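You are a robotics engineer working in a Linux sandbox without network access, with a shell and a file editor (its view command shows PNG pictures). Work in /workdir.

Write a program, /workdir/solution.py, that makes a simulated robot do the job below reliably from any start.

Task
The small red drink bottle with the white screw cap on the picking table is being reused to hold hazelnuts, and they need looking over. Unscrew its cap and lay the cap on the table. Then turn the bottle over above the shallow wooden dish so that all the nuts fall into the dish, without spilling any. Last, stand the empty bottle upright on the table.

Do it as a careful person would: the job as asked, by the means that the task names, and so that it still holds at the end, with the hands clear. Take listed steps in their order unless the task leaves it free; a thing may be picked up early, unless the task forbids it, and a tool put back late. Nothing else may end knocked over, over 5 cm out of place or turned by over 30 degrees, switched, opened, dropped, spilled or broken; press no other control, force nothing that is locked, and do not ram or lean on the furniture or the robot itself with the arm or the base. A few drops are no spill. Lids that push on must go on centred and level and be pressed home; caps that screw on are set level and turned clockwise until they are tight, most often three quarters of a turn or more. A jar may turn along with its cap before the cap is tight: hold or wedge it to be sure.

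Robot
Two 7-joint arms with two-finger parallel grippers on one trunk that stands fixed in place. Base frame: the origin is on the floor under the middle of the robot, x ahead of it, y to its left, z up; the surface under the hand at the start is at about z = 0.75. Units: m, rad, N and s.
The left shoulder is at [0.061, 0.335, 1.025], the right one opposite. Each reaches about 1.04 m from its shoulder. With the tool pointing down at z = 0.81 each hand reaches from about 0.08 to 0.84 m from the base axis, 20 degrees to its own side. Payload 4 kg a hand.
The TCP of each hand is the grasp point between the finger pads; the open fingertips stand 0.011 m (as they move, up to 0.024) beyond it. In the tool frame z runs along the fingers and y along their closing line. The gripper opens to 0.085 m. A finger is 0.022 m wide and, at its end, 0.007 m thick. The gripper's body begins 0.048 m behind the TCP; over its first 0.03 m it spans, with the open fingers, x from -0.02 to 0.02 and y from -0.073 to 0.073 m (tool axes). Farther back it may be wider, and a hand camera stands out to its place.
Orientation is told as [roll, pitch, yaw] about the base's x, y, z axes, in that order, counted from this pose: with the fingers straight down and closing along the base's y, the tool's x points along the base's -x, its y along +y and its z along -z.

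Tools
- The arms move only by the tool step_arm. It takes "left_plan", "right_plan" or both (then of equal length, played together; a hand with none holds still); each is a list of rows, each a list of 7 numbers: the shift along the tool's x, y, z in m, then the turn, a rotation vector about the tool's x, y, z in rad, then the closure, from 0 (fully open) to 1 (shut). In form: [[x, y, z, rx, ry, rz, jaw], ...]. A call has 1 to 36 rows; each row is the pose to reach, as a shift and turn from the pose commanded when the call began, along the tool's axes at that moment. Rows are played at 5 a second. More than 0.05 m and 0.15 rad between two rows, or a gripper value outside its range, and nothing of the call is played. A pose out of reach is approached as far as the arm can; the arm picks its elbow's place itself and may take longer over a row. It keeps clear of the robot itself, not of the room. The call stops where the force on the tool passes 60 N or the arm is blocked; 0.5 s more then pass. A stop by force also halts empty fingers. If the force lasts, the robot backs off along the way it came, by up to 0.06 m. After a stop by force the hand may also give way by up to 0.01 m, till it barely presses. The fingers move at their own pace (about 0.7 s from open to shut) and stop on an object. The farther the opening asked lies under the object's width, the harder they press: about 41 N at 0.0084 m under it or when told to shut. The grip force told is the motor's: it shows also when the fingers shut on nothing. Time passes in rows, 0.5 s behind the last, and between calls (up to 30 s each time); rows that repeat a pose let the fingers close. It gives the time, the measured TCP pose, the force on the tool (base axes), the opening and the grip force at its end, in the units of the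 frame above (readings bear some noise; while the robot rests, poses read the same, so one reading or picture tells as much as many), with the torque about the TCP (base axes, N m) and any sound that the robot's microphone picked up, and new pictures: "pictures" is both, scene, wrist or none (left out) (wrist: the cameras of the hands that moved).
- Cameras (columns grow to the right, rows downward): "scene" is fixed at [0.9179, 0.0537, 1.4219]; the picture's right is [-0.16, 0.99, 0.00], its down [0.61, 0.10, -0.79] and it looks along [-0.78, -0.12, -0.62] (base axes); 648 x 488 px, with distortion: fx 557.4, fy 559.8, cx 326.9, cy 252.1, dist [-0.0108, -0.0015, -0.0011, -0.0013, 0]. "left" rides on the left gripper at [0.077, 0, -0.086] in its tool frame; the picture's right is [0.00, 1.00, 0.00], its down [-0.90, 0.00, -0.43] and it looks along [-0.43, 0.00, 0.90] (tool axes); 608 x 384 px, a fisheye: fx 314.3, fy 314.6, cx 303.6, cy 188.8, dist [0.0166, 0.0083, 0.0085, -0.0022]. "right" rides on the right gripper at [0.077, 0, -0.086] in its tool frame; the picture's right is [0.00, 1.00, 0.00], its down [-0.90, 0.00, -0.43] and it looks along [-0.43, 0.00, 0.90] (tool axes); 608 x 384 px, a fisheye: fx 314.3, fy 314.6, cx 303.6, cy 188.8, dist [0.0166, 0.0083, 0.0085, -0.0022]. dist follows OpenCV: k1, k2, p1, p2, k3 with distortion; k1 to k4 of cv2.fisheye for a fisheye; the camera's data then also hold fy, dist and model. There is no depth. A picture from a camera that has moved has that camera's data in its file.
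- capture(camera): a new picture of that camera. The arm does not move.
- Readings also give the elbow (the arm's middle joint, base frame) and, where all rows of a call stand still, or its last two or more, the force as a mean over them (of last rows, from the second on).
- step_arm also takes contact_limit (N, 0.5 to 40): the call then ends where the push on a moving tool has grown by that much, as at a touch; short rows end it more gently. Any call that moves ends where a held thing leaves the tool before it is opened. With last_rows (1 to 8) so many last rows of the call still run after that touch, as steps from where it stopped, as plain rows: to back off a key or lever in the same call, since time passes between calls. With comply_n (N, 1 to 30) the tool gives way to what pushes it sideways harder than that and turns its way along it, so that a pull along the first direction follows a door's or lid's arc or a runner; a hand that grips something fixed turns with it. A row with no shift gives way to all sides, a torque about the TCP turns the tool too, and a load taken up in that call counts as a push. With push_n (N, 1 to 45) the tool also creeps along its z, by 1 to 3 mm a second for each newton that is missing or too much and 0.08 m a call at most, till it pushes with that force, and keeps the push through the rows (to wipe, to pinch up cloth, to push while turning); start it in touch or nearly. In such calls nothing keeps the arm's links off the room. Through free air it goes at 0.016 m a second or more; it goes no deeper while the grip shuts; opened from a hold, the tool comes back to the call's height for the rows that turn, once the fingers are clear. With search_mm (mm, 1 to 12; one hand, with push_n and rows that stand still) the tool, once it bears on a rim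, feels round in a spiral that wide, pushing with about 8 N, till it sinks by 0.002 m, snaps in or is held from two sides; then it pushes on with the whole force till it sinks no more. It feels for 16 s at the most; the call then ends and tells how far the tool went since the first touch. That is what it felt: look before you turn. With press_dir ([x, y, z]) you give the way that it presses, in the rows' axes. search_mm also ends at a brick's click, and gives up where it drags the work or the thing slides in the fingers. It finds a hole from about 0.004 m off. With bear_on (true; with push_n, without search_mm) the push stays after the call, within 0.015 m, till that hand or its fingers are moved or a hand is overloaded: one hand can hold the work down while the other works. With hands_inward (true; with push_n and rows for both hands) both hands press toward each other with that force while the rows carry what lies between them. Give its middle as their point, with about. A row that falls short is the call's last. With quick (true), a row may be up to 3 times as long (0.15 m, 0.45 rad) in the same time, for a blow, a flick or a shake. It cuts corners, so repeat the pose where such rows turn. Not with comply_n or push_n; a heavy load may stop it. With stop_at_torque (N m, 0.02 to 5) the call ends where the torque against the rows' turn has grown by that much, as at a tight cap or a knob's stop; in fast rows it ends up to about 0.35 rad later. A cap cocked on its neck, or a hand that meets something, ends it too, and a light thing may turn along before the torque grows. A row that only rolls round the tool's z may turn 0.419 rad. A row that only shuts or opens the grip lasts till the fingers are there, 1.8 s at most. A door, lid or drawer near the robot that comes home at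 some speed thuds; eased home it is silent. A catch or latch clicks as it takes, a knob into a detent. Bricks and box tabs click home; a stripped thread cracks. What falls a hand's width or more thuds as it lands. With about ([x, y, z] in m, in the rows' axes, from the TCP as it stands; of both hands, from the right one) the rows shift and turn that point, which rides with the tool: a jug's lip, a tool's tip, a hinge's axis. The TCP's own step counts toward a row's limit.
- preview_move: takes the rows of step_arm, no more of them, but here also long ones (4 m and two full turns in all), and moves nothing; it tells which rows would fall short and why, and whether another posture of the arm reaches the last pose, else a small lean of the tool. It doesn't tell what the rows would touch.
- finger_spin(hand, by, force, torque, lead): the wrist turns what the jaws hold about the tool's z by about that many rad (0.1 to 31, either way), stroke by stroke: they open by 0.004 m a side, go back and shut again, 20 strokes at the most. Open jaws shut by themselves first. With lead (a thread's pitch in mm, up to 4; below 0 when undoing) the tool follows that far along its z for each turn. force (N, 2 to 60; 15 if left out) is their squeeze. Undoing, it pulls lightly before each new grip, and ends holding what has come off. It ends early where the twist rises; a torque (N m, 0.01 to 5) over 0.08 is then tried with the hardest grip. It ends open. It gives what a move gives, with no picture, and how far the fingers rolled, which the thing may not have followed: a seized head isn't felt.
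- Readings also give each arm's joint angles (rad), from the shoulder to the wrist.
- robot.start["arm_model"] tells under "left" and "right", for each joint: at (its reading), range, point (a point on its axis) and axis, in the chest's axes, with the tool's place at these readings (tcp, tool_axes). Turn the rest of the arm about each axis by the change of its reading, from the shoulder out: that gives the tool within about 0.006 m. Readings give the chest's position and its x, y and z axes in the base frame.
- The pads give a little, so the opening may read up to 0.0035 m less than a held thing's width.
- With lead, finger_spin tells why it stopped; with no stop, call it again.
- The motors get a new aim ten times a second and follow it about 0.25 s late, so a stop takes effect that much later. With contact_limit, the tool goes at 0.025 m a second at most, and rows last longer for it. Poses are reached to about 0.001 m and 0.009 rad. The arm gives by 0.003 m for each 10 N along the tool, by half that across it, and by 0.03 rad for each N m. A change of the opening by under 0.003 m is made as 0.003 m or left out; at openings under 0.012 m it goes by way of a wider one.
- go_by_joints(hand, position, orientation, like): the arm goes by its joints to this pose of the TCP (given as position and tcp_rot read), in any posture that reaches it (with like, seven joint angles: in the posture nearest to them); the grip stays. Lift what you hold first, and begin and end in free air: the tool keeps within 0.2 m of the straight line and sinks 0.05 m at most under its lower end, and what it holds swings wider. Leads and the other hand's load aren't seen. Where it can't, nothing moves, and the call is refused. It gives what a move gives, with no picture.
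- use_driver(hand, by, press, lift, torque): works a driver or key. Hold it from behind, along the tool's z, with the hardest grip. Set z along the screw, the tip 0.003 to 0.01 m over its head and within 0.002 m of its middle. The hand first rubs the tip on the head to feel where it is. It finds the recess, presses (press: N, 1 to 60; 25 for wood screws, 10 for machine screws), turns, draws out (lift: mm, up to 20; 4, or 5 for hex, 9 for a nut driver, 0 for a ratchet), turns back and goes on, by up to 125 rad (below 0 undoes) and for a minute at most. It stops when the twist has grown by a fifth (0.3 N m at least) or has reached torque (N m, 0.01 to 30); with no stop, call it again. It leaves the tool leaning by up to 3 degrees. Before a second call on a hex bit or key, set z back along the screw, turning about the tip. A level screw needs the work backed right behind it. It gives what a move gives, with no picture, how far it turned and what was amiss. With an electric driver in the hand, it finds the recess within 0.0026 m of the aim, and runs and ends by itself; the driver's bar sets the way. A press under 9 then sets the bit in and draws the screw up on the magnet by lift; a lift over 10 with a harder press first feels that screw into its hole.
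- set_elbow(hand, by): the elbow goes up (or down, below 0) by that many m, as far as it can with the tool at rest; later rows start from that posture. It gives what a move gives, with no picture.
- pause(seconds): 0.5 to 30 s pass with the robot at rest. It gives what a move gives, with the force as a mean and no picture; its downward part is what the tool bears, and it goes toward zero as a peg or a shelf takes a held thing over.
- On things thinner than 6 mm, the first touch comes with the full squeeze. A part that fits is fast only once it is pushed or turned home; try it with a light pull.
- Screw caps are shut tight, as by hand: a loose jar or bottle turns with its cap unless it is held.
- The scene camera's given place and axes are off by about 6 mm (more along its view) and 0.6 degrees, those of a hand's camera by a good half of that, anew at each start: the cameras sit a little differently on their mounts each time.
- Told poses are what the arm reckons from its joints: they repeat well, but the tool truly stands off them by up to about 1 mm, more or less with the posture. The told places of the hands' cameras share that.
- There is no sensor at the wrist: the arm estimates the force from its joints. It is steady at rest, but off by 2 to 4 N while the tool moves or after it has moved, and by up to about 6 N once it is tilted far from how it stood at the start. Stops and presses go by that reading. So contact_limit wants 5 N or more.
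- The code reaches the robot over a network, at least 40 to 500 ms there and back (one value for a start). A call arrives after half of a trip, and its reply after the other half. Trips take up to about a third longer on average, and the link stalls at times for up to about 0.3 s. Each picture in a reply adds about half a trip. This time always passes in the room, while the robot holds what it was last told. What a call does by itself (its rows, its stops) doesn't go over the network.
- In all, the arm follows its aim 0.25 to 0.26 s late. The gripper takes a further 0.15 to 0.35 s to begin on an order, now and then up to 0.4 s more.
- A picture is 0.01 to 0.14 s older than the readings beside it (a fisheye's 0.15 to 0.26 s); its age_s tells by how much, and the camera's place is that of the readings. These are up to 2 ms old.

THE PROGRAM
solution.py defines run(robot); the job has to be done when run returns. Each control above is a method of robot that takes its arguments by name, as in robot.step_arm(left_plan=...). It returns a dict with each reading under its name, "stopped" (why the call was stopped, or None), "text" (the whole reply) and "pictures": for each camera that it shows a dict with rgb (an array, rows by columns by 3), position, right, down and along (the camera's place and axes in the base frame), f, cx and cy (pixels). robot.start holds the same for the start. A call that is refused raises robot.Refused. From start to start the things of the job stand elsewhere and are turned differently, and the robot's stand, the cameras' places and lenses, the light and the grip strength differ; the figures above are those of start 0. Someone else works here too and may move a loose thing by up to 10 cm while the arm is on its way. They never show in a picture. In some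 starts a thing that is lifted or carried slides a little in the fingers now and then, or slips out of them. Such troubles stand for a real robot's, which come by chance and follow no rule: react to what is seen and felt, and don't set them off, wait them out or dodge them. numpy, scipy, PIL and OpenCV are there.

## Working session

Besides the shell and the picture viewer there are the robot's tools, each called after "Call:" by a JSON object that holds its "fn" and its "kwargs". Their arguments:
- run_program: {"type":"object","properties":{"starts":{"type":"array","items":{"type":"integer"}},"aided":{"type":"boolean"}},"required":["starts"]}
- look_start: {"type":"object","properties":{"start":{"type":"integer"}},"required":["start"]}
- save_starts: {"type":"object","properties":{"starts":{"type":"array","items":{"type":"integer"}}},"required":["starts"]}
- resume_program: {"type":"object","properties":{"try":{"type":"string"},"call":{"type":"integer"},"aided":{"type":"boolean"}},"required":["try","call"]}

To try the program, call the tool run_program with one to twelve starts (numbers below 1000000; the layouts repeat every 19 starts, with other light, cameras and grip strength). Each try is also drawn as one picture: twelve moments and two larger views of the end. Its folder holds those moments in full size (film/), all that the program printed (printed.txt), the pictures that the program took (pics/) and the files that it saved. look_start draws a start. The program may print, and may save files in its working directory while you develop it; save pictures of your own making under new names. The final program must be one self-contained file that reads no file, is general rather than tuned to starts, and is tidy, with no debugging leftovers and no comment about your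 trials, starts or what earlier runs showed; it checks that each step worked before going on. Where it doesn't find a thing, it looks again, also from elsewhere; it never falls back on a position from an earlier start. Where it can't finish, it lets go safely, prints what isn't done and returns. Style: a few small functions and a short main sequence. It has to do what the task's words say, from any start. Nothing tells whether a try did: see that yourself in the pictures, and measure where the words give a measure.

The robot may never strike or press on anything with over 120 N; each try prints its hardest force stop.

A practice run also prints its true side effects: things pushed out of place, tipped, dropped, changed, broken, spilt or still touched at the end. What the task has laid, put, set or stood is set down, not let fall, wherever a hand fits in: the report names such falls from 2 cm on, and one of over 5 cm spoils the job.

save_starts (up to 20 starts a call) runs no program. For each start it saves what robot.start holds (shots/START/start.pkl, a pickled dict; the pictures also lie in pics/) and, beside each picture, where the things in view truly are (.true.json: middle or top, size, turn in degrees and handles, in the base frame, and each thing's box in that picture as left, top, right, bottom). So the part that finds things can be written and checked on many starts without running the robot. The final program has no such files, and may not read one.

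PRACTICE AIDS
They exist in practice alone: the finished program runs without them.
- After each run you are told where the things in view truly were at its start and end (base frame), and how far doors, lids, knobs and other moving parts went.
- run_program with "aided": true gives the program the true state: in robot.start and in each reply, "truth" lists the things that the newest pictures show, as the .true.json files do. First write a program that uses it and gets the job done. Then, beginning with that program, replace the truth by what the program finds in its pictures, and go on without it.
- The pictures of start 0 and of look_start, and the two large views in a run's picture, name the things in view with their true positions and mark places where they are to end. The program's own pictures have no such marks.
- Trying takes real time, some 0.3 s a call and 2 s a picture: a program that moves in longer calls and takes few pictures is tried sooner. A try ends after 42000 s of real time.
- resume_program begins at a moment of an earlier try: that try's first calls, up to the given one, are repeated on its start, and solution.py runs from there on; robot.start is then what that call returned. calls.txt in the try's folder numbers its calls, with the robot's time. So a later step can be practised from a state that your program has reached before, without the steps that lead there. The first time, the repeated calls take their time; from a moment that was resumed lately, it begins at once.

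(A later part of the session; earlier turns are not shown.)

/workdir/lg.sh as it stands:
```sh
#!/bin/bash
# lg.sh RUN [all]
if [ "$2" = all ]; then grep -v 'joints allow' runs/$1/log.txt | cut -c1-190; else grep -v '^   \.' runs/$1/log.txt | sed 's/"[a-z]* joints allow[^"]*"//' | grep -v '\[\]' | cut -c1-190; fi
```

```bash
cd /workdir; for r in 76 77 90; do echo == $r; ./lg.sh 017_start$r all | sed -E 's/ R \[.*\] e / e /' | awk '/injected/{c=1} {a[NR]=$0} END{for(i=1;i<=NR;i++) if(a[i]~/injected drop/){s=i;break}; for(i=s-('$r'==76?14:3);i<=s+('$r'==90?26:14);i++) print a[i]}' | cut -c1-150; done
```

```text
== 76
  dish 61 [-9.  3.] [0.75 0.15] 
   . 62 step_arm 169.9 L [27.57 -3.88 91.08] 0.0528 [-3.2, 1.1, -2.9] e 1.2399
  over 62 est [-10.   1.  -6.] 13 err mm [ 9. -1. -1.] tilt 165 164 q [ 0.3  1.   0.   2.  -1.3  1.6 -0.1]
   . 63 step_arm 175.8 L [23.53  1.23 86.23] 0.0528 [-2.8, 1.2, -2.3] e 1.295
   . 64 step_arm 177.4 L [28.29  9.15 84.35] 0.0528 [-3.1, 1.6, -2.5] e 1.2769
  hold 65 est [-10.   1.  -6.] 14 err mm [ 8. -0. -1.] tilt 53 53 q [ 0.   0.9  0.1  2.1 -1.   1.3  2.1] 0.98
  dish 65 [-9.  3.] [0.89 0.15] 
   . 66 step_arm 179.4 L [28.26  9.13 87.63] 0.0528 [-2.9, 1.8, -2.6] e 1.3071
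   . 67 step_arm 183.2 L [32.95 20.41 87.61] 0.0528 [-3.7, 1.0, -2.7] e 1.2502
   . 68 step_arm 186.8 L [33.23 21.17 83.5 ] 0.0528 [-3.0, 1.2, -3.4] e 1.2701
## dish moved [0.301, -0.015, 0.765] [0.301, -0.017, 0.765] call 69
   . 69 step_arm 188.6 L [33.25 21.16 83.55] 0.0852 [-3.2, 0.3, -0.2] e 1.269
   . 70 step_arm 191.0 L [33.24 21.16 83.55] 0.0852 [-3.1, 0.3, -0.2] e 1.269
   . 71 step_arm 193.2 L [33.25 21.16 83.55] 0.0 [-3.0, 0.4, -0.2] e 1.269
## injected drop
   . 72 step_arm 195.2 L [33.25 21.16 83.55] 0.0848 [-3.1, 0.4, -0.1] e 1.269
   . 73 step_arm 197.0 L [34.35 27.53 86.28] 0.0848 [-3.1, 0.8, 0.3] e 1.2881
   . 74 step_arm 199.0 L [ 34.24  27.56 100.02] 0.0848 [-2.2, 0.4, -1.5] e 1.3798
   . 75 step_arm 201.6 L [34.25 27.56 99.98] 0.0848 [-1.9, 0.2, -1.4] e 1.3802
   . 76 step_arm 207.8 L [ 40.77   1.91 113.15] 0.0848 [0.4, -0.2, -1.2] e 1.431
   . 78 step_arm 210.6 L [ 48.15  12.64 112.93] 0.0848 [0.1, 0.5, -0.3] e 1.428
  found 79 [-9.6  2.4] [0.34 0.95 0.  ] [0.358, 0.093, 0.778] [ 0.97 -0.25  0.  ]
   . 80 go_by_joints 223.9 L [34.86  9.59 92.96] 0.0848 [0.2, 0.0, 1.6] e 1.4039
   . 81 step_arm 224.9 L [34.79  9.45 93.09] 0.0848 [0.4, 0.6, 0.7] e 1.4051
  lying 82 [-4.1 -1.1] [0.96 1.  ] [0.358, 0.093, 0.778] 0.8957446808510638
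   . 83 step_arm 226.4 L [35.39  9.29 92.98] 0.0848 [-1.0, 0.7, -0.5] e 1.402
## dish moved [0.301, -0.017, 0.765] [0.303, -0.015, 0.773] call 84
   . 84 step_arm 234.4 L [35.51  9.18 78.87] 0.0856 [0.7, 0.8, 3.6] e 1.347
## dish moved [0.303, -0.015, 0.773] [0.306, -0.009, 0.786] call 85
== 77
   . 79 step_arm 183.9 L [44.24 16.44 83.45] 0.0852 [0.9, -0.2, -0.6] e 1.2419
   . 80 step_arm 186.1 L [44.24 16.44 83.46] 0.0852 [0.9, -0.2, -0.5] e 1.2421
   . 81 step_arm 188.0 L [44.24 16.44 83.46] 0.0 [1.0, -0.3, -0.4] e 1.2421
## injected drop
   . 82 step_arm 190.0 L [44.24 16.44 83.46] 0.0852 [0.9, -0.4, -0.7] e 1.2421
   . 83 step_arm 191.6 L [46.32 22.59 86.15] 0.0852 [0.6, -1.1, -0.4] e 1.249
   . 84 step_arm 193.4 L [ 46.36  22.67 100.11] 0.0852 [-0.1, 0.4, -2.7] e 1.3319
   . 85 step_arm 195.2 L [ 46.35  22.64 100.03] 0.0852 [-0.4, -0.2, -1.8] e 1.331
## call 86 step_arm ['the left wrist leant on something, up to 37 N', 'stopped in row 4 (left hand): the arm was blocked; the commanded pose is now th
   . 86 step_arm 196.5 L [ 45.74  20.78 101.34] 0.0852 [1.0, -0.3, -1.3] e 1.3341
## call 87 step_arm ['the left wrist leant on something, up to 11 N'] 0.0852 0.0852
   . 87 step_arm 197.2 L [ 45.73  20.78 101.35] 0.0852 [1.1, -0.6, -1.2] e 1.3341
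## call 88 step_arm ['the left wrist leant on something, up to 59 N', 'stopped in row 2 (left hand): the arm was blocked (hand on something outside); 
   . 88 step_arm 199.1 L [ 44.06  21.3  101.13] 0.0852 [0.4, 1.1, -1.5] e 1.341
   . 89 step_arm 199.9 L [ 44.07  21.28 101.11] 0.0852 [0.3, 1.3, -1.6] e 1.341
## call 90 step_arm ['the left wrist leant on something, up to 39 N', 'stopped in row 3 (left hand): the arm was blocked; the commanded pose is now th
   . 90 step_arm 201.1 L [ 43.75  20.08 102.01] 0.0852 [1.1, 0.0, -0.8] e 1.3442
## call 91 step_arm ['the left wrist leant on something, up to 10 N'] 0.0852 0.0852
== 90
   . 79 step_arm 185.5 L [68.83 12.92 83.53] 0.0853 [0.6, 1.1, 0.7] e 1.2518
   . 80 step_arm 187.8 L [68.83 12.92 83.52] 0.0853 [0.6, 1.1, 0.7] e 1.2518
   . 81 step_arm 189.6 L [68.83 12.92 83.52] 0.0 [0.6, 1.1, 0.7] e 1.2518
## injected drop
   . 82 step_arm 191.6 L [68.83 12.92 83.52] 0.0848 [0.6, 1.1, 0.7] e 1.2518
   . 83 step_arm 193.2 L [64.81 17.98 86.3 ] 0.0848 [1.7, 0.8, -0.2] e 1.285
   . 84 step_arm 195.0 L [ 64.85  18.05 100.  ] 0.0848 [-0.3, 0.8, -0.1] e 1.3738
   . 85 step_arm 197.4 L [64.86 18.05 99.93] 0.0848 [-0.2, 0.6, -0.4] e 1.373
   . 86 step_arm 204.3 L [ 40.24   1.27 113.12] 0.0848 [0.4, 2.0, 0.7] e 1.433
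   . 88 step_arm 206.5 L [ 47.63  11.72 112.97] 0.0848 [0.4, 1.6, 0.2] e 1.4159
  found 89 [-41.6   1.2] [0.69 0.94 0.  ] [0.796, 0.049, 0.778] [-1.   -0.05  0.  ]
   . 90 go_by_joints 223.8 L [75.03  4.99 93.01] 0.0848 [0.8, 0.5, 0.2] e 1.1788
   . 91 step_arm 224.9 L [75.35  4.97 92.98] 0.0848 [1.0, 0.7, 0.5] e 1.1772
  lying 92 [-27.9   2.1] [0.95 1.  ] [0.796, 0.049, 0.778] 0.8232137814176786
   . 93 step_arm 226.1 L [76.86  5.19 93.02] 0.0848 [0.1, 1.7, 0.1] e 1.1531
   . 94 step_arm 233.9 L [76.93  5.17 79.09] 0.0853 [0.4, 2.3, 4.7] e 1.113
## dish moved [0.741, -0.069, 0.77] [0.747, -0.063, 0.784] call 95
   . 95 step_arm 235.0 L [76.78  5.01 77.75] 0.0853 [-1.7, -0.8, 2.6] e 1.1039
## dish moved [0.747, -0.063, 0.784] [0.764, -0.055, 0.765] call 96
   . 96 step_arm 240.8 L [76.88  5.02 78.26] 0.0616 [-2.5, 0.3, 6.4] e 1.109
## call 97 step_arm ["left hand out of reach, approached as far as the arm can: row 1 (row 1: the arm can't take that pose from this posture; short by
   . 97 step_arm 243.1 L [76.93  5.04 78.42] 0.0853 [-0.2, 1.6, 1.2] e 1.1099
   . 98 step_arm 244.8 L [75.41  5.51 84.57] 0.0853 [-0.6, 1.7, -0.5] e 1.1529
   . 99 step_arm 246.9 L [75.19  5.51 99.93] 0.0853 [1.2, 1.8, 1.7] e 1.1901
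   . 100 step_arm 247.8 L [75.2   5.51 99.96] 0.0853 [1.1, 1.9, 1.5] e 1.1901
   . 101 step_arm 250.9 L [ 46.93   9.94 113.21] 0.0853 [0.9, 0.4, 1.5] e 1.4269
   . 103 step_arm 252.5 L [ 51.16  20.33 113.13] 0.0853 [0.9, -0.4, 0.0] e 1.3652
  found 104 [-41.6  -0.6] [0.51 0.93 0.  ] [0.797, 0.061, 0.778] [-1.   -0.05  0.  ]
   . 105 go_by_joints 258.0 L [74.98  6.04 92.95] 0.0853 [1.0, 0.5, 0.9] e 1.1859
   . 106 step_arm 259.0 L [75.49  6.03 93.  ] 0.0853 [1.8, 1.3, 1.2] e 1.181
```

View /workdir/runs/017_start77/film.png

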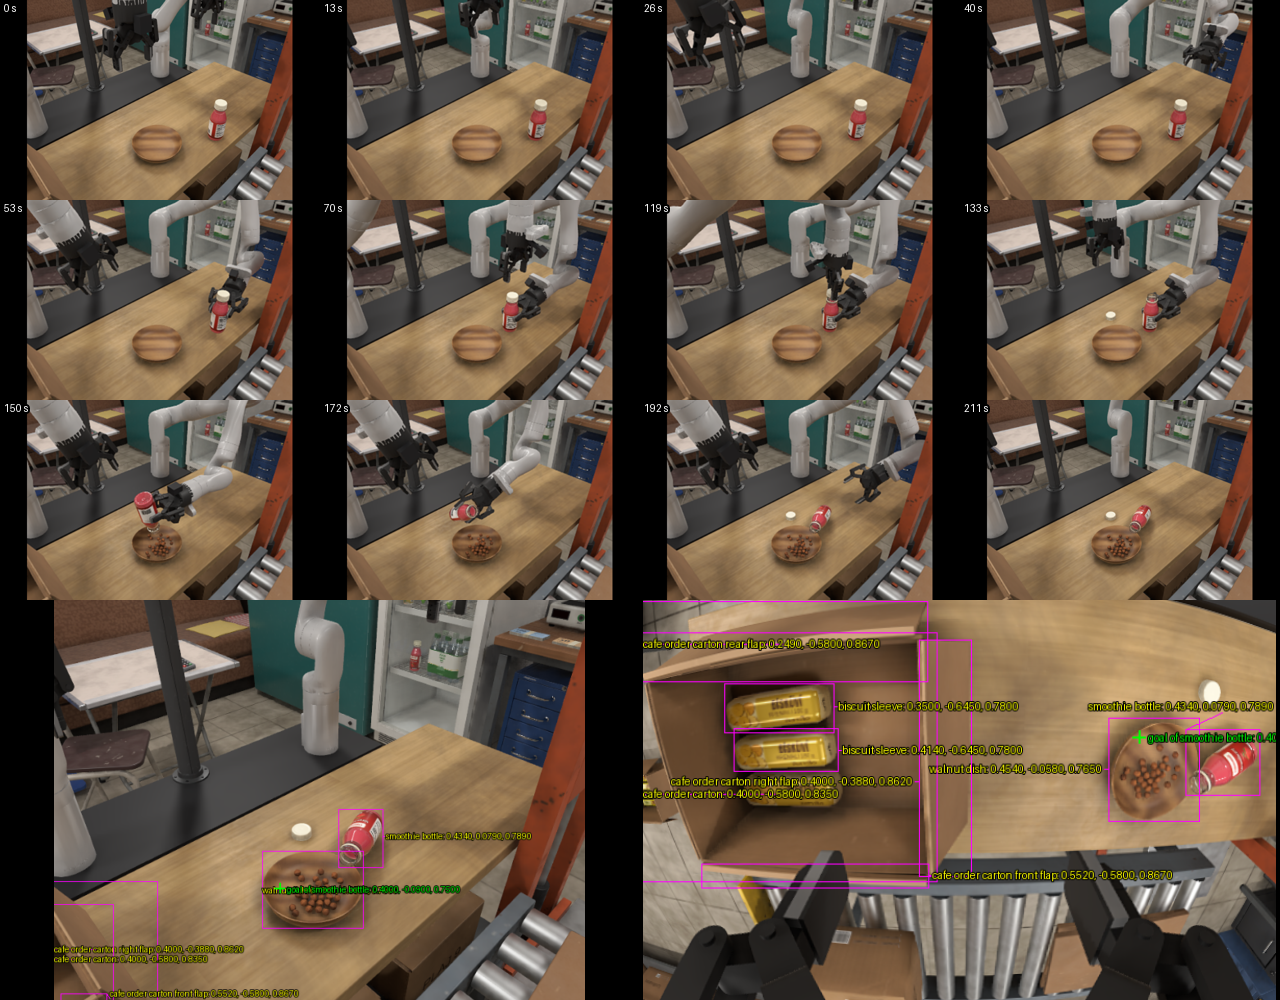

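```bash
cd /workdir && ls && cat mk.sh && wc -l p*.py && cat p1_head.py
```

```text
crops.py
devlib.txt
exp.txt
grid.py
kin.py
lg.sh
mk.sh
mont.py
old
p1_head.py
p2_see.py
p3_move.py
p4_job.py
p5_dev.py
p6_inj.py
pics
runs
shots
solution.py
start0
t10.py
t2.py
t3.py
t4.py
t5.py
t6.py
t7.py
t8.py
t9.py
t_see.py
tr.py
view
vis0.py
vm.py
#!/bin/bash
# mk.sh "{'lying':1}"  : dev build with injected troubles
cat p[1-6]_*.py > solution.py; echo "INJECT = ${1:-{\}}" >> solution.py; python3 -c "import solution"
  104 p1_head.py
  194 p2_see.py
  112 p3_move.py
  358 p4_job.py
   50 p5_dev.py
   28 p6_inj.py
  846 total
"""Unscrew the bottle, pour its hazelnuts into the dish and stand it on the table again.

The left hand holds the bottle from the side; the right hand works the cap and watches the dish.
Lengths are in m, and heights count from the table top.
"""
from collections import namedtuple

import cv2
import numpy as np
from scipy.optimize import minimize
from scipy.spatial.transform import Rotation

UP = np.array([0.0, 0.0, 1.0])
TABLE_Z = 0.75

# The things. Outlines are (radius, height above the bottle's foot).
LABEL = [(0.025, 0.002), (0.027, 0.01), (0.027, 0.035), (0.027, 0.06), (0.027, 0.085)]
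BREAST = [(0.026, 0.085), (0.0235, 0.102), (0.018, 0.118)]
COLLAR = [(0.017, 0.122), (0.0195, 0.129), (0.0195, 0.135)]
CAP = COLLAR + [(0.0203, 0.137), (0.0203, 0.149)]
CAP_FACE = [(0.019, 0.151)]
MOUTH_HEIGHT, CAP_HEIGHT = 0.148, 0.015
BODY_WIDTH, CAP_WIDTH = 0.053, 0.0405
DISH_RADIUS, DISH_HEIGHT = 0.084, 0.031

# The robot.
SHOULDER = {"left": np.array([0.06, 0.335]), "right": np.array([0.06, -0.335])}
DOWN_POSTURE = [-0.15, 0.22, -0.6, 1.4, 0.1, 1.6, 2.7]  # joint angles with a high elbow, for the fingers down
LEVEL_POSTURE = [-0.4, 0.9, -0.4, 1.8, -1.0, 1.2, 2.6]  # and for the left hand level
FINGERS_DOWN = np.diag([-1.0, 1.0, -1.0])
OPEN = 0.085
# Points in the fingers, linkage, camera and wrist, in the tool's frame.
GRIPPER = np.vstack([np.stack(np.meshgrid(*np.linspace(low, high, 5).T), -1).reshape(-1, 3) for low, high in [
    ([-0.012, -0.04, -0.03], [0.012, 0.04, 0.022]), ([-0.02, -0.068, -0.09], [0.02, 0.068, -0.03]),
    ([0.055, -0.022, -0.11], [0.1, 0.022, -0.065]), ([-0.065, -0.025, -0.13], [0, 0.025, -0.08]),
    ([0, -0.047, -0.2], [0.085, 0.047, -0.15]), ([-0.04, -0.04, -0.35], [0.04, 0.04, -0.1])]])

# How the bottle is handled. The approach lists how far behind and above the grip the hand stops to look.
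GRIP_HEIGHT, GRIP_PITCH, CAP_GRIP_HEIGHT, CARRY_HEIGHT = 0.068, np.radians(12), 0.158, 0.05
APPROACH = [(0.13, 0.14), (0.11, 0.05), (0.09, 0), (0.055, 0), (0, 0)]

# Cells of the map of the table.
CELL = 0.002
MAP = np.stack(np.meshgrid(np.arange(0.1, 1.0, CELL), np.arange(-0.7, 0.7, CELL), indexing="ij"), -1)

# Strength of the nuts' pattern that shows nuts in the dish, and of its change that shows one more.
NUTS_SEEN, NUT_ADDED = 0.23, 0.13

# A pose of the bottle, how well it explains a picture, and how red its breast and how white its cap are there.
Fit = namedtuple("Fit", "foot axis score red white")


class Failed(Exception):
    """A step did not work."""


# ---------------------------------------------------------------- geometry

def unit(v):
    return v / np.linalg.norm(v)


def distance(a, b):
    """Distance in the plane of the table."""
    return np.linalg.norm(np.asarray(a)[..., :2] - np.asarray(b)[..., :2], axis=-1)


def above(xy, height=0.0):
    return np.array([xy[0], xy[1], TABLE_Z + height])


def level(heading):
    return np.array([np.cos(heading), np.sin(heading), 0.0])


def turn(vector):
    return Rotation.from_rotvec(vector).as_matrix()


def rings(outline, foot, axis):
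    """Points on a round thing with this outline."""
    a = unit(np.cross(axis, [0.31, 0.73, 0.61]))
    t = np.linspace(0, 2 * np.pi, 32, endpoint=False)[:, None]
    circle = np.cos(t) * a + np.sin(t) * np.cross(axis, a)
    return np.vstack([foot + h * axis + r * circle for r, h in outline])


def downward(yaw=0.0):
    return turn(yaw * UP) @ FINGERS_DOWN


def across(axis, ahead, pitch=GRIP_PITCH):
    """Fingers ahead and across this axis, pitched toward its foot, with the camera on the side of its top."""
    return np.column_stack([axis, np.cross(ahead, axis), ahead]) @ turn([0, -pitch, 0])


def heading_to(xy, wrist_reach=0.44):
    """Heading in which the level left hand comes to a place with its wrist this far from the shoulder."""
    way, hand = xy[:2] - SHOULDER["left"], 0.305
    far = np.linalg.norm(way)
    corner = np.arccos(np.clip((far ** 2 + hand ** 2 - wrist_reach ** 2) / (2 * far * hand), -0.5, 0.9))
    return np.arctan2(way[1], way[0]) - corner
```

```bash
cd /workdir && cat p2_see.py
```

```text
# ---------------------------------------------------------------- seeing

def camera_axes(pic):
    return np.column_stack([pic["right"], pic["down"], pic["along"]])


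def project(pic, points):
    """Pixels of base-frame points in a hand camera's fisheye picture."""
    v = (points - pic["position"]) @ camera_axes(pic)
    r = np.hypot(v[..., :1], v[..., 1:2]) + 1e-9
    angle = np.arctan2(r, v[..., 2:])
    bent = angle * np.polyval([*pic["dist"][::-1], 1.0], np.minimum(angle, 1.5) ** 2)
    return v[..., :2] * bent / r * [pic["f"], pic["fy"]] + [pic["cx"], pic["cy"]]


def on_level(pic, pixel, height):
    """Where the ray through a pixel meets the level at this height above the table."""
    lens = np.array([[pic["f"], 0, pic["cx"]], [0, pic["fy"], pic["cy"]], [0, 0, 1]])
    flat = cv2.fisheye.undistortPoints(np.array([[pixel]], float), lens, np.array(pic["dist"], float))
    ray = camera_axes(pic) @ [*flat[0, 0], 1.0]
    return pic["position"][:2] + ray[:2] * (TABLE_Z + height - pic["position"][2]) / min(ray[2], -1e-3)


def top_view(pic, height, cells=MAP):
    """The picture laid onto the map's cells at this height above the table."""
    points = np.dstack([cells, np.full(cells.shape[:2], TABLE_Z + height)])
    return cv2.remap(pic["rgb"], project(pic, points).astype(np.float32), None, cv2.INTER_LINEAR)


def tints(rgb):
    """Logarithms of red over green, of green over blue and of green."""
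    r, g, b = cv2.split(np.log(cv2.GaussianBlur(rgb.astype(np.float32), (0, 0), 0.8) + 2))
    return r - g, g - b, g


def red_mask(rgb):
    rg, gb, g = tints(rgb)
    return (rg > 0.4) & (gb < 0.5 * rg) & (rg + g > 3.9)


def wood_mask(rgb):
    rg, gb, g = tints(rgb)
    return (rg > 0.04) & (rg < 0.55) & (gb > 0.17) & (g > 3.3)


def white_mask(rgb):
    """Pixels that are brighter and much paler than the wood in the picture."""
    rg, gb, g = tints(rgb)
    wood = wood_mask(rgb) | (g == g.max())
    return (rg + gb < 0.6 * np.median((rg + gb)[wood])) & (g > np.median(g[wood]) - 0.1)


def silhouette(pic, points):
    mask = np.zeros(pic["rgb"].shape[:2], np.uint8)
    corners = np.clip(project(pic, points), -2000, 2000) * 16
    cv2.fillConvexPoly(mask, cv2.convexHull(corners.astype(np.int32)), 1, shift=4)
    return mask


def fit_bottle(pics, pose_of, guess, capped, in_full_view=True):
    """Fit the bottle's outline to the pictures; pose_of(values) gives its foot and axis."""
    red, white = (np.vstack([mask(pic["rgb"]) for pic in pics]).astype(np.float32) for mask in (red_mask, white_mask))
    top = [(CAP_FACE, white, True), (CAP, white, False)] if capped else [(COLLAR, 0 * white, False)]
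    parts = top + [(BREAST, red, True), (LABEL, np.maximum(red, white), in_full_view)]

    def judge(values):
        """Each pixel of its part's colour counts for the pose; in a plain part the others count against it."""
        hidden, score, shares = np.zeros(red.shape, np.uint8), 0.0, []
        for outline, colour, plain in parts:
            points = rings(outline, *pose_of(values))
            shown = cv2.subtract(np.vstack([silhouette(pic, points) for pic in pics]), hidden)
            hidden += shown
            shares.append(cv2.mean(colour, shown)[0])
            score += cv2.countNonZero(shown) * (shares[-1] - plain * (1 - shares[-1]))
        return Fit(*pose_of(values), score, shares[-2], max(shares[:-2]))

    values = np.array(guess, float)
    for step in (0.015, 0.004):
        simplex = values + step * np.eye(len(values) + 1, len(values))
        options = {"initial_simplex": simplex, "xatol": 2e-4, "fatol": np.inf}
        values = minimize(lambda v: -judge(v).score, values, method="Nelder-Mead", options=options).x
    return judge(values)


def standing(values):
    return above(values), UP


def lying(values):
    """Foot and axis from the place of the grip and the heading, which is given as an arc of the foot."""
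    axis = level(values[2] / GRIP_HEIGHT)
    return above(values, 0.028) - GRIP_HEIGHT * axis, axis


def blobs(mask, least):
    """Middles of the mask's patches, the largest first."""
    _, _, stats, middles = cv2.connectedComponentsWithStats(mask.astype(np.uint8))
    return [middles[i] for i in 1 + np.argsort(-stats[1:, 4]) if stats[i, 4] >= least]


def on_table(pic, xy):
    """Whether this place is on the map and the picture shows wood round it."""
    pixels = project(pic, rings([(0.06, 0)], above(xy), UP)).astype(np.float32)
    wood = cv2.remap(wood_mask(pic["rgb"]).astype(np.float32), pixels[None], None, cv2.INTER_NEAREST)
    return (xy > MAP[0, 0]).all() and (xy < MAP[-1, -1]).all() and wood.mean() > 0.3


def find_bottle(pics, capped):
    """The fit of the bottle, or None. It takes views from two places to tell whether it stands or lies."""
    for pixel in blobs(red_mask(pics[0]["rgb"]), 40):
        high, low = on_level(pics[0], pixel, 0.09), on_level(pics[0], pixel, 0.04)
        if on_table(pics[0], high):
            fits = [fit_bottle(pics, standing, high, capped)]
            fits += [fit_bottle(pics, lying, [*low, GRIP_HEIGHT * k * np.pi / 3], capped) for k in range(6)]
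            best = max(fits, key=lambda fit: fit.score)
            find_bottle.score = fits[0].score / max(f.score for f in fits[1:]), best.red, best.white
            if best.red > 0.6 and (best.white > 0.5 or not capped):
                return best
    return None


def check_bottle(pic, near, capped):
    """The exact place of the bottle if it stands about where it is expected, else None."""
    fit = fit_bottle([pic], standing, near, capped, in_full_view=False)
    check_bottle.score = fit.red, fit.white
    return fit.foot[:2] if fit.red > 0.6 and distance(fit.foot, near) < 0.02 else None


def find_dish(pic, near=None):
    """Middle of the dish, a disc of wood that is redder than the wood around it, or None.

    Near the place where it is expected, a smaller part of its rim is enough.
    """
    view = top_view(pic, DISH_HEIGHT - 0.003)
    tint = cv2.GaussianBlur(tints(view)[0], (0, 0), 1.0)
    tint[~wood_mask(view)] = np.nan
    score = np.zeros(tint.shape, np.float32)
    angles = np.linspace(0, 2 * np.pi, 40, endpoint=False)
    for way in np.column_stack([np.cos(angles), np.sin(angles)]):
        inner, outer = (np.roll(tint, np.rint(-way * (DISH_RADIUS + d) / CELL).astype(int), (0, 1))
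                        for d in (-0.006, 0.006))
        score += np.nan_to_num(np.clip((inner - outer) / 0.1, -1, 1)) / len(angles)
    score = cv2.GaussianBlur(score, (0, 0), 1.5)
    best = np.unravel_index(score.argmax(), score.shape)
    find_dish.score = score[best], score[distance(MAP, MAP[best]) > 0.08].max()
    expected = near is not None and distance(MAP[best], near) < 0.012
    return MAP[best] if score[best] > (0.2 if expected else 0.45) else None


def find_cap(pics):
    """Middle of the loose cap, a white disc with wood around it in all the pictures, or None."""
    spread = np.linalg.norm(np.mgrid[-20:21, -20:21], axis=0) * CELL
    disc, ring = spread < 0.018, abs(spread - 0.036) < 0.004
    views = [top_view(pic, CAP_HEIGHT / 2) for pic in pics]
    white, wood = (cv2.filter2D(np.mean([mask(view) for view in views], axis=0), -1, shape / shape.sum(),
                                borderType=cv2.BORDER_CONSTANT) for mask, shape in ((white_mask, disc), (wood_mask, ring)))
    score = cv2.GaussianBlur(white * wood, (0, 0), 2)
    best = np.unravel_index(score.argmax(), score.shape)
    find_cap.score = score[best], score[distance(MAP, MAP[best]) > 0.08].max()
    return MAP[best] if score[best] > 0.65 else None


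def bare_table(pic, dish):
    """Cells of the map that have the colour of the table beside the dish."""
    view = top_view(pic, 0.0)
    rg, gb, _ = tints(view)
    wood = wood_mask(view)
    beside = wood & (abs(distance(MAP, dish) - 0.15) < 0.04)
    hue = cv2.medianBlur(rg - gb, 5)
    return wood & (hue < np.median(hue[beside]) + 0.05) if beside.any() else beside


def room_on(table, bottle):
    """For each cell, how far the largest stretch of bare table reaches round it; the bottle's place is free."""
    table = cv2.medianBlur(table.astype(np.uint8), 7)
    closed = cv2.morphologyEx(table, cv2.MORPH_CLOSE, np.ones((55, 55), np.uint8))
    table = np.where(distance(MAP, bottle) < 0.15, closed, table)
    table = cv2.morphologyEx(table, cv2.MORPH_OPEN, np.ones((15, 15), np.uint8))
    _, labels, stats, _ = cv2.connectedComponentsWithStats(table)
    if len(stats) < 2:
        raise Failed("the table was not seen")
    largest = labels == 1 + stats[1:, 4].argmax()
    return CELL * cv2.distanceTransform(np.pad(largest.astype(np.uint8), 1), cv2.DIST_L2, 5)[1:-1, 1:-1]


def nut_pattern(pic, dish):
    """Light and shade of the size of a nut, inside the dish."""
    cells = dish + np.stack(np.mgrid[-0.09:0.09:0.001, -0.09:0.09:0.001], -1)
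    inside = distance(cells, dish) < 0.062
    green = top_view(pic, 0.015, cells)[..., 1].astype(np.float32)
    detail = cv2.GaussianBlur(green, (0, 0), 2) - cv2.GaussianBlur(green, (0, 0), 8)
    return detail[inside] / np.median(green[inside])
```

```bash
cd /workdir && cat p3_move.py
```

```text
# ---------------------------------------------------------------- moving

class Hand:
    """One arm, moved by poses in the base frame."""

    def __init__(self, robot, name):
        self.robot, self.name, self.side = robot, name, np.sign(SHOULDER[name][1])
        self.jaw, self.gripping = 0.0, False
        self.read(robot.start)

    def read(self, reply):
        """Take over the readings; returns why the call was stopped, or None."""
        self.pos = np.array(reply[self.name + "_position"])
        self.rot = Rotation.from_euler("xyz", reply[self.name + "_tcp_rot"]).as_matrix() @ FINGERS_DOWN
        self.width, self.elbow = reply[self.name + "_width"], reply[self.name + "_elbow"]
        self.height = self.pos[2] - TABLE_Z
        if "left the tool" in (reply["stopped"] or ""):
            self.gripping = False
        return reply["stopped"]

    def play(self, poses, **options):
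        for first in range(0, len(poses), 36):
            rows = [[*(pos - self.pos) @ self.rot, *Rotation.from_matrix(self.rot.T @ rot).as_rotvec(), self.jaw]
                    for pos, rot in poses[first:first + 36]]
            stopped = self.read(self.robot.step_arm(**{self.name + "_plan": rows}, **options))
            if stopped:
                return stopped
        return None

    def poses_through(self, waypoints, step):
        poses = [(self.pos, self.rot)]
        for pos, rot in waypoints:
            start, start_rot = poses[-1]
            angle = Rotation.from_matrix(rot @ start_rot.T).as_rotvec()
            count = int(max(np.linalg.norm(pos - start) / step, np.linalg.norm(angle) / 0.11)) + 1
            poses += [(start + (pos - start) * t, turn(angle * t) @ start_rot) for t in np.arange(1, count + 1) / count]
        return poses[1:]

    def follow(self, waypoints, step=0.025):
        """Go in straight lines through (position, rotation) waypoints and check the arrival."""
        stopped = self.play(self.poses_through(waypoints, step))
        if stopped or np.linalg.norm(waypoints[-1][0] - self.pos) > 0.01:
            raise Failed(f"the {self.name} hand did not arrive ({stopped or 'out of reach'})")

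    def move(self, pos, rot=None, step=0.025):
        self.follow([(pos, self.rot if rot is None else rot)], step)

    def feel(self, shift, limit=6):
        """Shift slowly; returns whether something stopped the hand on the way."""
        return bool(self.play(self.poses_through([(self.pos + shift, self.rot)], 0.004), contact_limit=limit))

    def rise(self, height):
        if self.height < height - 0.003:
            self.move(above(self.pos, height))

    def jump(self, pos, rot, like):
        """Go to a pose by the joints, in the posture nearest to the given one."""
        angles = Rotation.from_matrix(rot @ FINGERS_DOWN).as_euler("xyz")
        reply = self.robot.go_by_joints(hand=self.name, position=pos.tolist(), orientation=angles.tolist(), like=like)
        if self.read(reply):
            raise Failed(f"the {self.name} hand did not arrive ({reply['stopped']})")

    def raise_elbow(self):
        """Keep the elbow well off the table while the hand lies level."""
        if self.elbow[2] < TABLE_Z + 0.45:
            self.read(self.robot.set_elbow(hand=self.name, by=TABLE_Z + 0.55 - self.elbow[2]))

    def grip(self, opening=0.0):
        self.jaw, self.gripping = 1 - opening / OPEN, opening == 0
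        self.play([(self.pos, self.rot)] * 2)

    def holds(self, width):
        return self.gripping and abs(self.width - width) < 0.006

    def withdraw(self):
        """Open, back out and rise clear of everything on the table."""
        if self.jaw:
            self.grip(OPEN)
        if self.height < 0.1:
            self.move(self.pos - 0.07 * self.rot[:, 2], step=0.015)
        self.rise(0.25)

    def park(self):
        """Leave the room over the middle of the table to the other hand."""
        self.withdraw()
        self.move(above([0.36, 0.38 * self.side], 0.38), downward(), step=0.035)

    def look(self):
        return self.robot.capture(camera=self.name)["pictures"][self.name]

    def look_at(self, xy, height=0.38, aside=0.0):
        """A picture of this place from above, leaning over where it is far away."""
        aim = xy - [0.06, 0]
        way = aim + [0, aside] - SHOULDER[self.name]
        eye = above(SHOULDER[self.name] + unit(way) * np.clip(np.linalg.norm(way), 0.28, 0.85 - height), height)
        along = unit(above(aim) - eye)
        sideways = unit(np.cross(along, [-1, 0, 0]))
        self.withdraw()
        self.move(eye, np.column_stack([np.cross(sideways, along), sideways, along]), step=0.035)
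        return self.look()

    def search(self, find, what, near=None):
        """Look over the table, at each place from two sides, until find(pictures) has a result."""
        places = np.array([(0.45, 0.12), (0.7, 0.1), (0.3, 0.05), (0.45, 0.35), (0.7, 0.35)]) * [1, self.side]
        for xy in places if near is None else [near, *places]:
            self.views = [self.look_at(xy, aside=aside * self.side) for aside in (-0.08, 0.1)]
            found = find(self.views)
            if found is not None:
                return found
        raise Failed(f"the {what} was not found")
```

```bash
cd /workdir && cat p4_job.py
```

```text
# ---------------------------------------------------------------- the job

class Job:
    """The steps of the job. Each can be called again after a trouble and goes on from what it then finds."""

    def __init__(self, robot):
        self.robot = robot
        self.left, self.right = Hand(robot, "left"), Hand(robot, "right")
        self.bottle = self.dish = self.cap = None  # places on the table; the cap has one once it is off
        self.room = self.far_edge = None
        self.foot = self.axis = None  # of the held bottle, in the left tool's frame

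    # -- the table and the dish

    def survey(self):
        for hand in (self.left, self.right):
            hand.withdraw()
            hand.jump(above([0.42, 0.22 * hand.side], 0.38), downward(), DOWN_POSTURE)
        self.right.park()
        self.bottle = self.left.search(lambda pics: find_bottle(pics, True), "bottle").foot[:2]
        self.left.park()
        self.dish = self.right.search(lambda pics: find_dish(pics[0]), "dish")
        table = np.any([bare_table(pic, self.dish) for pic in self.left.views + self.right.views], axis=0)
        self.room = room_on(table, self.bottle)
        self.far_edge = np.median([MAP[strip > 0, 0, 0].max() for strip in self.room.T if strip.any()])

    def free_spot(self, wish, allowed):
        """The allowed place on the table that is nearest to the wish, keeping off edges and other things."""
        cost = np.where(allowed & (self.room > 0.045), distance(MAP, wish) + 3 * np.maximum(0.09 - self.room, 0), np.inf)
        if np.isinf(cost.min()):
            raise Failed("no free place was found on the table")
        return MAP[np.unravel_index(cost.argmin(), cost.shape)]

    def watch_dish(self):
        """Put the right camera over the dish, following the dish if it has been moved."""
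        for _ in range(3):
            dish = find_dish(self.right.look_at(self.dish, 0.3, aside=-0.13), self.dish)
            self.note("dish", dish)
            if dish is None:
                dish = self.right.search(lambda pics: find_dish(pics[0]), "dish", self.dish)
            moved, self.dish = distance(dish, self.dish), dish
            if moved < 0.02:
                return

    def check_dish(self, pic):
        dish = find_dish(pic, self.dish)
        self.note("dish", dish)
        if dish is None or distance(dish, self.dish) > 0.012:
            raise Failed("the dish is not where it was")

    # -- the bottle

    def heading(self, xy, wish=None):
        """The left hand's heading at this place, with its wrist kept off whatever stands behind the table."""
        spare = np.clip((self.far_edge - 0.09 - xy[0]) / 0.43, -1, 1)
        return max(heading_to(xy) if wish is None else wish, -np.pi / 2 - np.arcsin(spare))

    def note_hold(self, foot, axis):
        self.foot, self.axis = (foot - self.left.pos) @ self.left.rot, axis @ self.left.rot

    def grasp_standing_bottle(self, stages):
        """Come at the bottle in stages, looking after each; stop where it is not as expected."""
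        left, rot = self.left, across(UP, level(self.heading(self.bottle)))
        for back, lift in stages:
            pos = above(self.bottle, GRIP_HEIGHT + lift) - back * rot[:, 2]
            if left.height > 0.3:
                left.jump(pos, rot, LEVEL_POSTURE)
            else:
                left.move(pos, rot, step=0.025 if lift else 0.015)
            seen = check_bottle(left.look(), self.bottle, self.cap is None)
            self.note("approach", seen)
            if seen is None:
                return
            self.bottle = seen if back else self.bottle
        left.grip()
        self.note_hold(above(self.bottle), UP)

    def grasp_lying_bottle(self, fit):
        """Take a bottle that has fallen over from above, and turn it upright in the air."""
        left, like = self.left, DOWN_POSTURE[:6] + [0]
        inward = np.minimum(self.bottle, [self.far_edge - 0.17, np.inf])
        left.jump(above(inward, 0.18), across(fit.axis, -UP), like)
        if left.feel(above(self.bottle, 0.18) - left.pos, limit=10):
            raise Failed("the fallen bottle cannot be reached")
        fit = fit_bottle([left.look()], lying, [*self.bottle, GRIP_HEIGHT * np.arctan2(*fit.axis[1::-1])], self.cap is None)
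        grip = fit.foot + GRIP_HEIGHT * fit.axis
        self.note("lying", grip[:2], fit.red)
        if fit.red < 0.6 or distance(grip, self.bottle) > 0.02:
            return
        left.move(above(grip, 0.18), across(fit.axis, -UP))
        if left.feel(-0.15 * UP, limit=8):
            raise Failed("the fallen bottle cannot be reached")
        left.grip()
        self.note_hold(fit.foot, fit.axis)
        if left.holds(BODY_WIDTH):
            left.follow([(above(xy, 0.18), left.rot) for xy in (grip, inward)])
            left.jump(left.pos, across(level(self.heading(inward)), -UP), like)
            left.jump(*self.upright_pose(inward, 0.11), LEVEL_POSTURE)

    def take_bottle(self):
        for _ in range(4):
            if self.left.holds(BODY_WIDTH):
                return
            self.left.withdraw()
            self.right.park()
            fit = self.left.search(lambda pics: find_bottle(pics, self.cap is None), "bottle", self.bottle)
            self.bottle = (fit.foot + GRIP_HEIGHT * fit.axis)[:2]
            self.note("found", self.bottle, fit.axis)
            if fit.axis[2] > 0.5:
                self.grasp_standing_bottle(APPROACH)
            else:
                self.grasp_lying_bottle(fit)
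        if not self.left.holds(BODY_WIDTH):
            raise Failed("the bottle could not be taken")

    def upright_pose(self, xy, height, heading=None):
        """Pose with the bottle's foot at this place, as upright as leaves the gripper room over the table."""
        ahead = level(self.heading(xy) if heading is None else heading)
        for lean in np.radians(np.arange(0, 13, 2)):
            rot = across(UP, ahead, np.arctan2(-self.axis[2], self.axis[0]) + lean)
            if ((GRIPPER - self.foot) @ rot[2]).min() > 0.004:
                break
        return above(xy, height) - rot @ self.foot, rot

    def carry(self, xy, heading=None):
        """Take the bottle to this place, upright and just high enough to clear the dish."""
        left = self.left
        left.rise(CARRY_HEIGHT + np.linalg.norm(self.foot))
        left.raise_elbow()
        left.follow([self.upright_pose(left.pos[:2], CARRY_HEIGHT), self.upright_pose(xy, CARRY_HEIGHT, heading)])

    def set_bottle_down(self, xy):
        left = self.left
        self.bottle = xy
        left.move(*self.upright_pose(xy, 0.025))
        self.note("hold", {})
        if not (left.feel(-0.055 * UP) and left.holds(BODY_WIDTH)):
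            raise Failed("the bottle was not felt to touch the table")
        self.note("down", {})
        left.grip(OPEN)

    def stand_bottle(self, allowed=True):
        """Stand the held bottle on the nearest allowed place that leaves it and the hand clear of dish and cap."""
        self.watch_dish()
        for along_hand in ([0, 0], [0, 0.09]):
            allowed = allowed & (distance(MAP + along_hand, self.dish) > 0.16)
            allowed = allowed & (self.cap is None or distance(MAP + along_hand, self.cap) > 0.11)
        spot = self.free_spot(self.left.pos, allowed & (MAP[..., 1] > self.dish[1]))
        self.carry(spot)
        self.check_dish(self.right.look())
        self.set_bottle_down(spot)

    # -- the cap

    def hold_bottle_for_right_hand(self):
        self.take_bottle()
        if distance(self.bottle, SHOULDER["right"]) > 0.62 or self.left.height > GRIP_HEIGHT + 0.01:
            self.stand_bottle(distance(MAP, SHOULDER["right"]) < 0.6)
            self.grasp_standing_bottle(APPROACH[-1:])
            if not self.left.holds(BODY_WIDTH):
                raise Failed("the bottle was not gripped")

    def unscrew(self):
        self.right.withdraw()
        self.hold_bottle_for_right_hand()
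        self.watch_dish()
        right, seen = self.right, []
        for yaw in (-np.pi / 2 - 1.5, -np.pi / 2 + 1.5):  # views from opposite sides cancel the camera's offset
            right.follow([(above(self.bottle, 0.23), downward(angle)) for angle in (-np.pi / 2, yaw)], step=0.035)
            seen.append(check_bottle(right.look(), self.bottle, True))
            self.note("cap", seen[-1])
            if seen[-1] is None:
                raise Failed("the cap was not seen")
        self.bottle = np.mean(seen, axis=0)
        self.note_hold(above(self.bottle), UP)
        right.move(above(self.bottle, CAP_GRIP_HEIGHT), step=0.015)
        right.grip()
        if not right.holds(CAP_WIDTH):
            raise Failed("the cap was not gripped")
        for _ in range(3):
            if right.read(self.robot.finger_spin(hand="right", by=-12, force=40, torque=2, lead=-3)):
                break
        if right.feel(0.025 * UP, limit=12) and right.holds(CAP_WIDTH):
            raise Failed("the cap did not come off")
        self.cap = self.bottle

    def fetch_cap(self):
        """Pick up the cap that has slipped out of the fingers, or take it off the bottle again."""
        right = self.right
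        right.park()
        self.left.park()
        if fit_bottle([right.look_at(self.bottle, 0.3)], standing, self.bottle, True).white > 0.6:
            self.cap = None
            return self.unscrew()
        self.cap = right.search(find_cap, "cap", self.cap)
        if distance(self.cap, self.bottle) < 0.14:
            self.take_bottle()
            self.stand_bottle(distance(MAP, self.cap) > 0.16)
            self.left.park()
            self.cap = right.search(find_cap, "cap", self.cap)
        right.move(above(self.cap, 0.2), downward())
        seen = find_cap([right.look()])
        self.note("capdown", seen)
        if seen is None or distance(seen, self.cap) > 0.02:
            raise Failed("the cap is not where it was")
        right.grip(0.065)
        right.move(above(seen, 0.055))
        right.feel(-0.05 * UP)
        right.move(right.pos + 0.007 * UP)
        right.grip()
        right.rise(0.185)

    def lay_cap(self):
        right, left = self.right, self.left
        if not right.holds(CAP_WIDTH):
            raise Failed("the cap is not in the hand")
        allowed = (abs(distance(MAP, SHOULDER["right"]) - 0.45) < 0.17) & (distance(MAP, self.dish) > 0.17)
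        for point in [self.bottle] + [left.pos - back * left.rot[:, 2] for back in (0.1, 0.2, 0.3)]:
            allowed &= distance(MAP, point) > 0.17
        self.cap = self.free_spot(right.pos[:2] - 0.1, allowed)
        right.move(above(self.cap, right.height), downward())
        dish = find_dish(right.look())
        if dish is not None and distance(dish, self.cap) < 0.14:
            self.dish = dish
            raise Failed("the dish is not where it was")
        right.move(above(self.cap, 0.04))
        if not (right.feel(-0.032 * UP) and right.holds(CAP_WIDTH)):
            raise Failed("the cap was not felt to touch the table")
        right.withdraw()

    def remove_cap(self):
        if self.cap is None:
            self.unscrew()
        elif not self.right.holds(CAP_WIDTH):
            self.fetch_cap()
        self.lay_cap()
        seen = find_cap([self.right.look()])
        self.note("capdown", seen)
        if seen is None or distance(seen, self.cap) > 0.03:
            raise Failed("the cap was not seen on the table")

    # -- pouring

    def pouring_heading(self):
        wish = np.interp(self.dish[0], [0.3, 0.5], np.radians([-110, -90]))
        return self.heading(self.dish - [0.06, 0], np.clip(wish, heading_to(self.dish, 0.58), heading_to(self.dish, 0.40)))

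    def pouring_pose(self, roll, lift=0.0):
        """Pose with the bottle rolled by so many degrees and its mouth as low over the dish as is safe."""
        pitch = np.interp(roll, [0, 60, 110, 180], [12, 24, 24, 3])
        rot = across(UP, level(self.pouring_heading()), np.radians(pitch)) @ turn([0, 0, -np.radians(roll)])
        pos = above(self.dish - 0.008 * (rot @ self.axis)[:2]) - rot @ (self.foot + MOUTH_HEIGHT * self.axis)
        bottle = rings(LABEL + BREAST + COLLAR + [(0.018, MOUTH_HEIGHT)], self.foot, self.axis)
        points = pos + np.vstack([bottle, GRIPPER]) @ rot.T
        floor = np.interp(distance(points, self.dish), [0.04, 0.075, 0.095, 0.11], [0.02, DISH_HEIGHT, DISH_HEIGHT, 0.012])
        return pos + ((TABLE_Z + floor - points[:, 2]).max() + 0.01 + lift) * UP, rot

    def waiting_pose(self):
        """The bottle is tilted beside the dish, where the right camera sees them both."""
        pos, rot = self.pouring_pose(55)
        return pos - 0.1 * rot[:, 2] * [1, 1, 0], rot

    def measure_hold(self, pic):
        """How the bottle now lies in the left hand: it can slide and pivot between the pads."""
        left = self.left

        def held(values):
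            axis = turn([0, values[2] / GRIP_HEIGHT, 0]) @ self.axis
            foot = self.foot + [values[0], 0, values[1]] + GRIP_HEIGHT * (self.axis - axis)
            return left.pos + left.rot @ foot, left.rot @ axis

        fit = fit_bottle([pic], held, [0, 0, 0], False)
        if fit.red < 0.6:
            raise Failed("the bottle was not seen in the hand")
        self.note_hold(fit.foot, fit.axis)
        self.note("hold", pic, fit.red)

    def inspect(self):
        """Check the bottle's hold and the dish's place; returns the pattern of the nuts in the dish."""
        self.left.move(*self.waiting_pose())
        self.left.raise_elbow()
        pic = self.right.look()
        self.measure_hold(pic)
        self.check_dish(pic)
        return nut_pattern(pic, self.dish)

    def turn_over(self, lift):
        """Turn the bottle mouth down over the dish, shake it gently and turn it back."""
        left = self.left
        left.follow([self.pouring_pose(roll, lift) for roll in range(55, 98, 6)])
        left.raise_elbow()
        self.check_dish(self.right.look())
        left.follow([self.pouring_pose(roll, lift) for roll in range(100, 181, 4)]
                    + [self.pouring_pose(180, shake) for shake in (0.02, 0.01, 0.025)])
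        self.note("over", {})
        left.follow([self.pouring_pose(roll, 0.02) for roll in range(175, 54, -5)])

    def pour(self):
        """Nuts can stick in the neck unseen, so turn the bottle over until a turn adds no more of them."""
        self.take_bottle()
        self.watch_dish()
        self.carry(self.waiting_pose()[0][:2], self.pouring_heading())
        after = self.inspect()
        for _ in range(6):
            self.turn_over(0.012 if abs(after).max() > NUTS_SEEN else 0)
            before, after = after, self.inspect()
            self.note("changed", abs(after - before).max())
            if abs(after).max() > NUTS_SEEN and abs(after - before).max() < NUT_ADDED:
                return
        raise Failed("the bottle was not seen to be empty")

    # -- the end

    def stand_empty_bottle(self):
        self.take_bottle()
        self.stand_bottle()
        self.left.withdraw()
        seen = check_bottle(self.left.look(), self.bottle, False)
        self.note("final", seen)
        if seen is None:
            raise Failed("the bottle was not seen standing")

    def clear_hands(self):
        """Set down whatever is still held and take both hands away."""
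        if self.cap is not None and self.right.holds(CAP_WIDTH):
            self.lay_cap()
        self.right.park()
        if self.left.holds(BODY_WIDTH) and self.left.height > GRIP_HEIGHT + 0.01:
            self.carry(self.bottle)
            self.set_bottle_down(self.bottle)
        self.left.park()

    def note(self, *a):
        pass


def attempt(robot, step):
    """Try a step several times; returns whether it worked."""
    for _ in range(6):
        try:
            step()
            return True
        except (Failed, robot.Refused) as why:
            print("Trouble:", why)
    return False


def run(robot):
    job = Job(robot)
    steps = [("find the bottle and the dish", job.survey),
             ("unscrew the cap and lay it on the table", job.remove_cap),
             ("pour the nuts into the dish", job.pour),
             ("stand the bottle on the table", job.stand_empty_bottle)]
    while steps and attempt(robot, steps[0][1]):
        steps.pop(0)
    if not attempt(robot, job.clear_hands):
        steps.append(("take the hands clear", None))
    print("Not done: " + "; ".join(what for what, _ in steps) if steps else "Done.")
```

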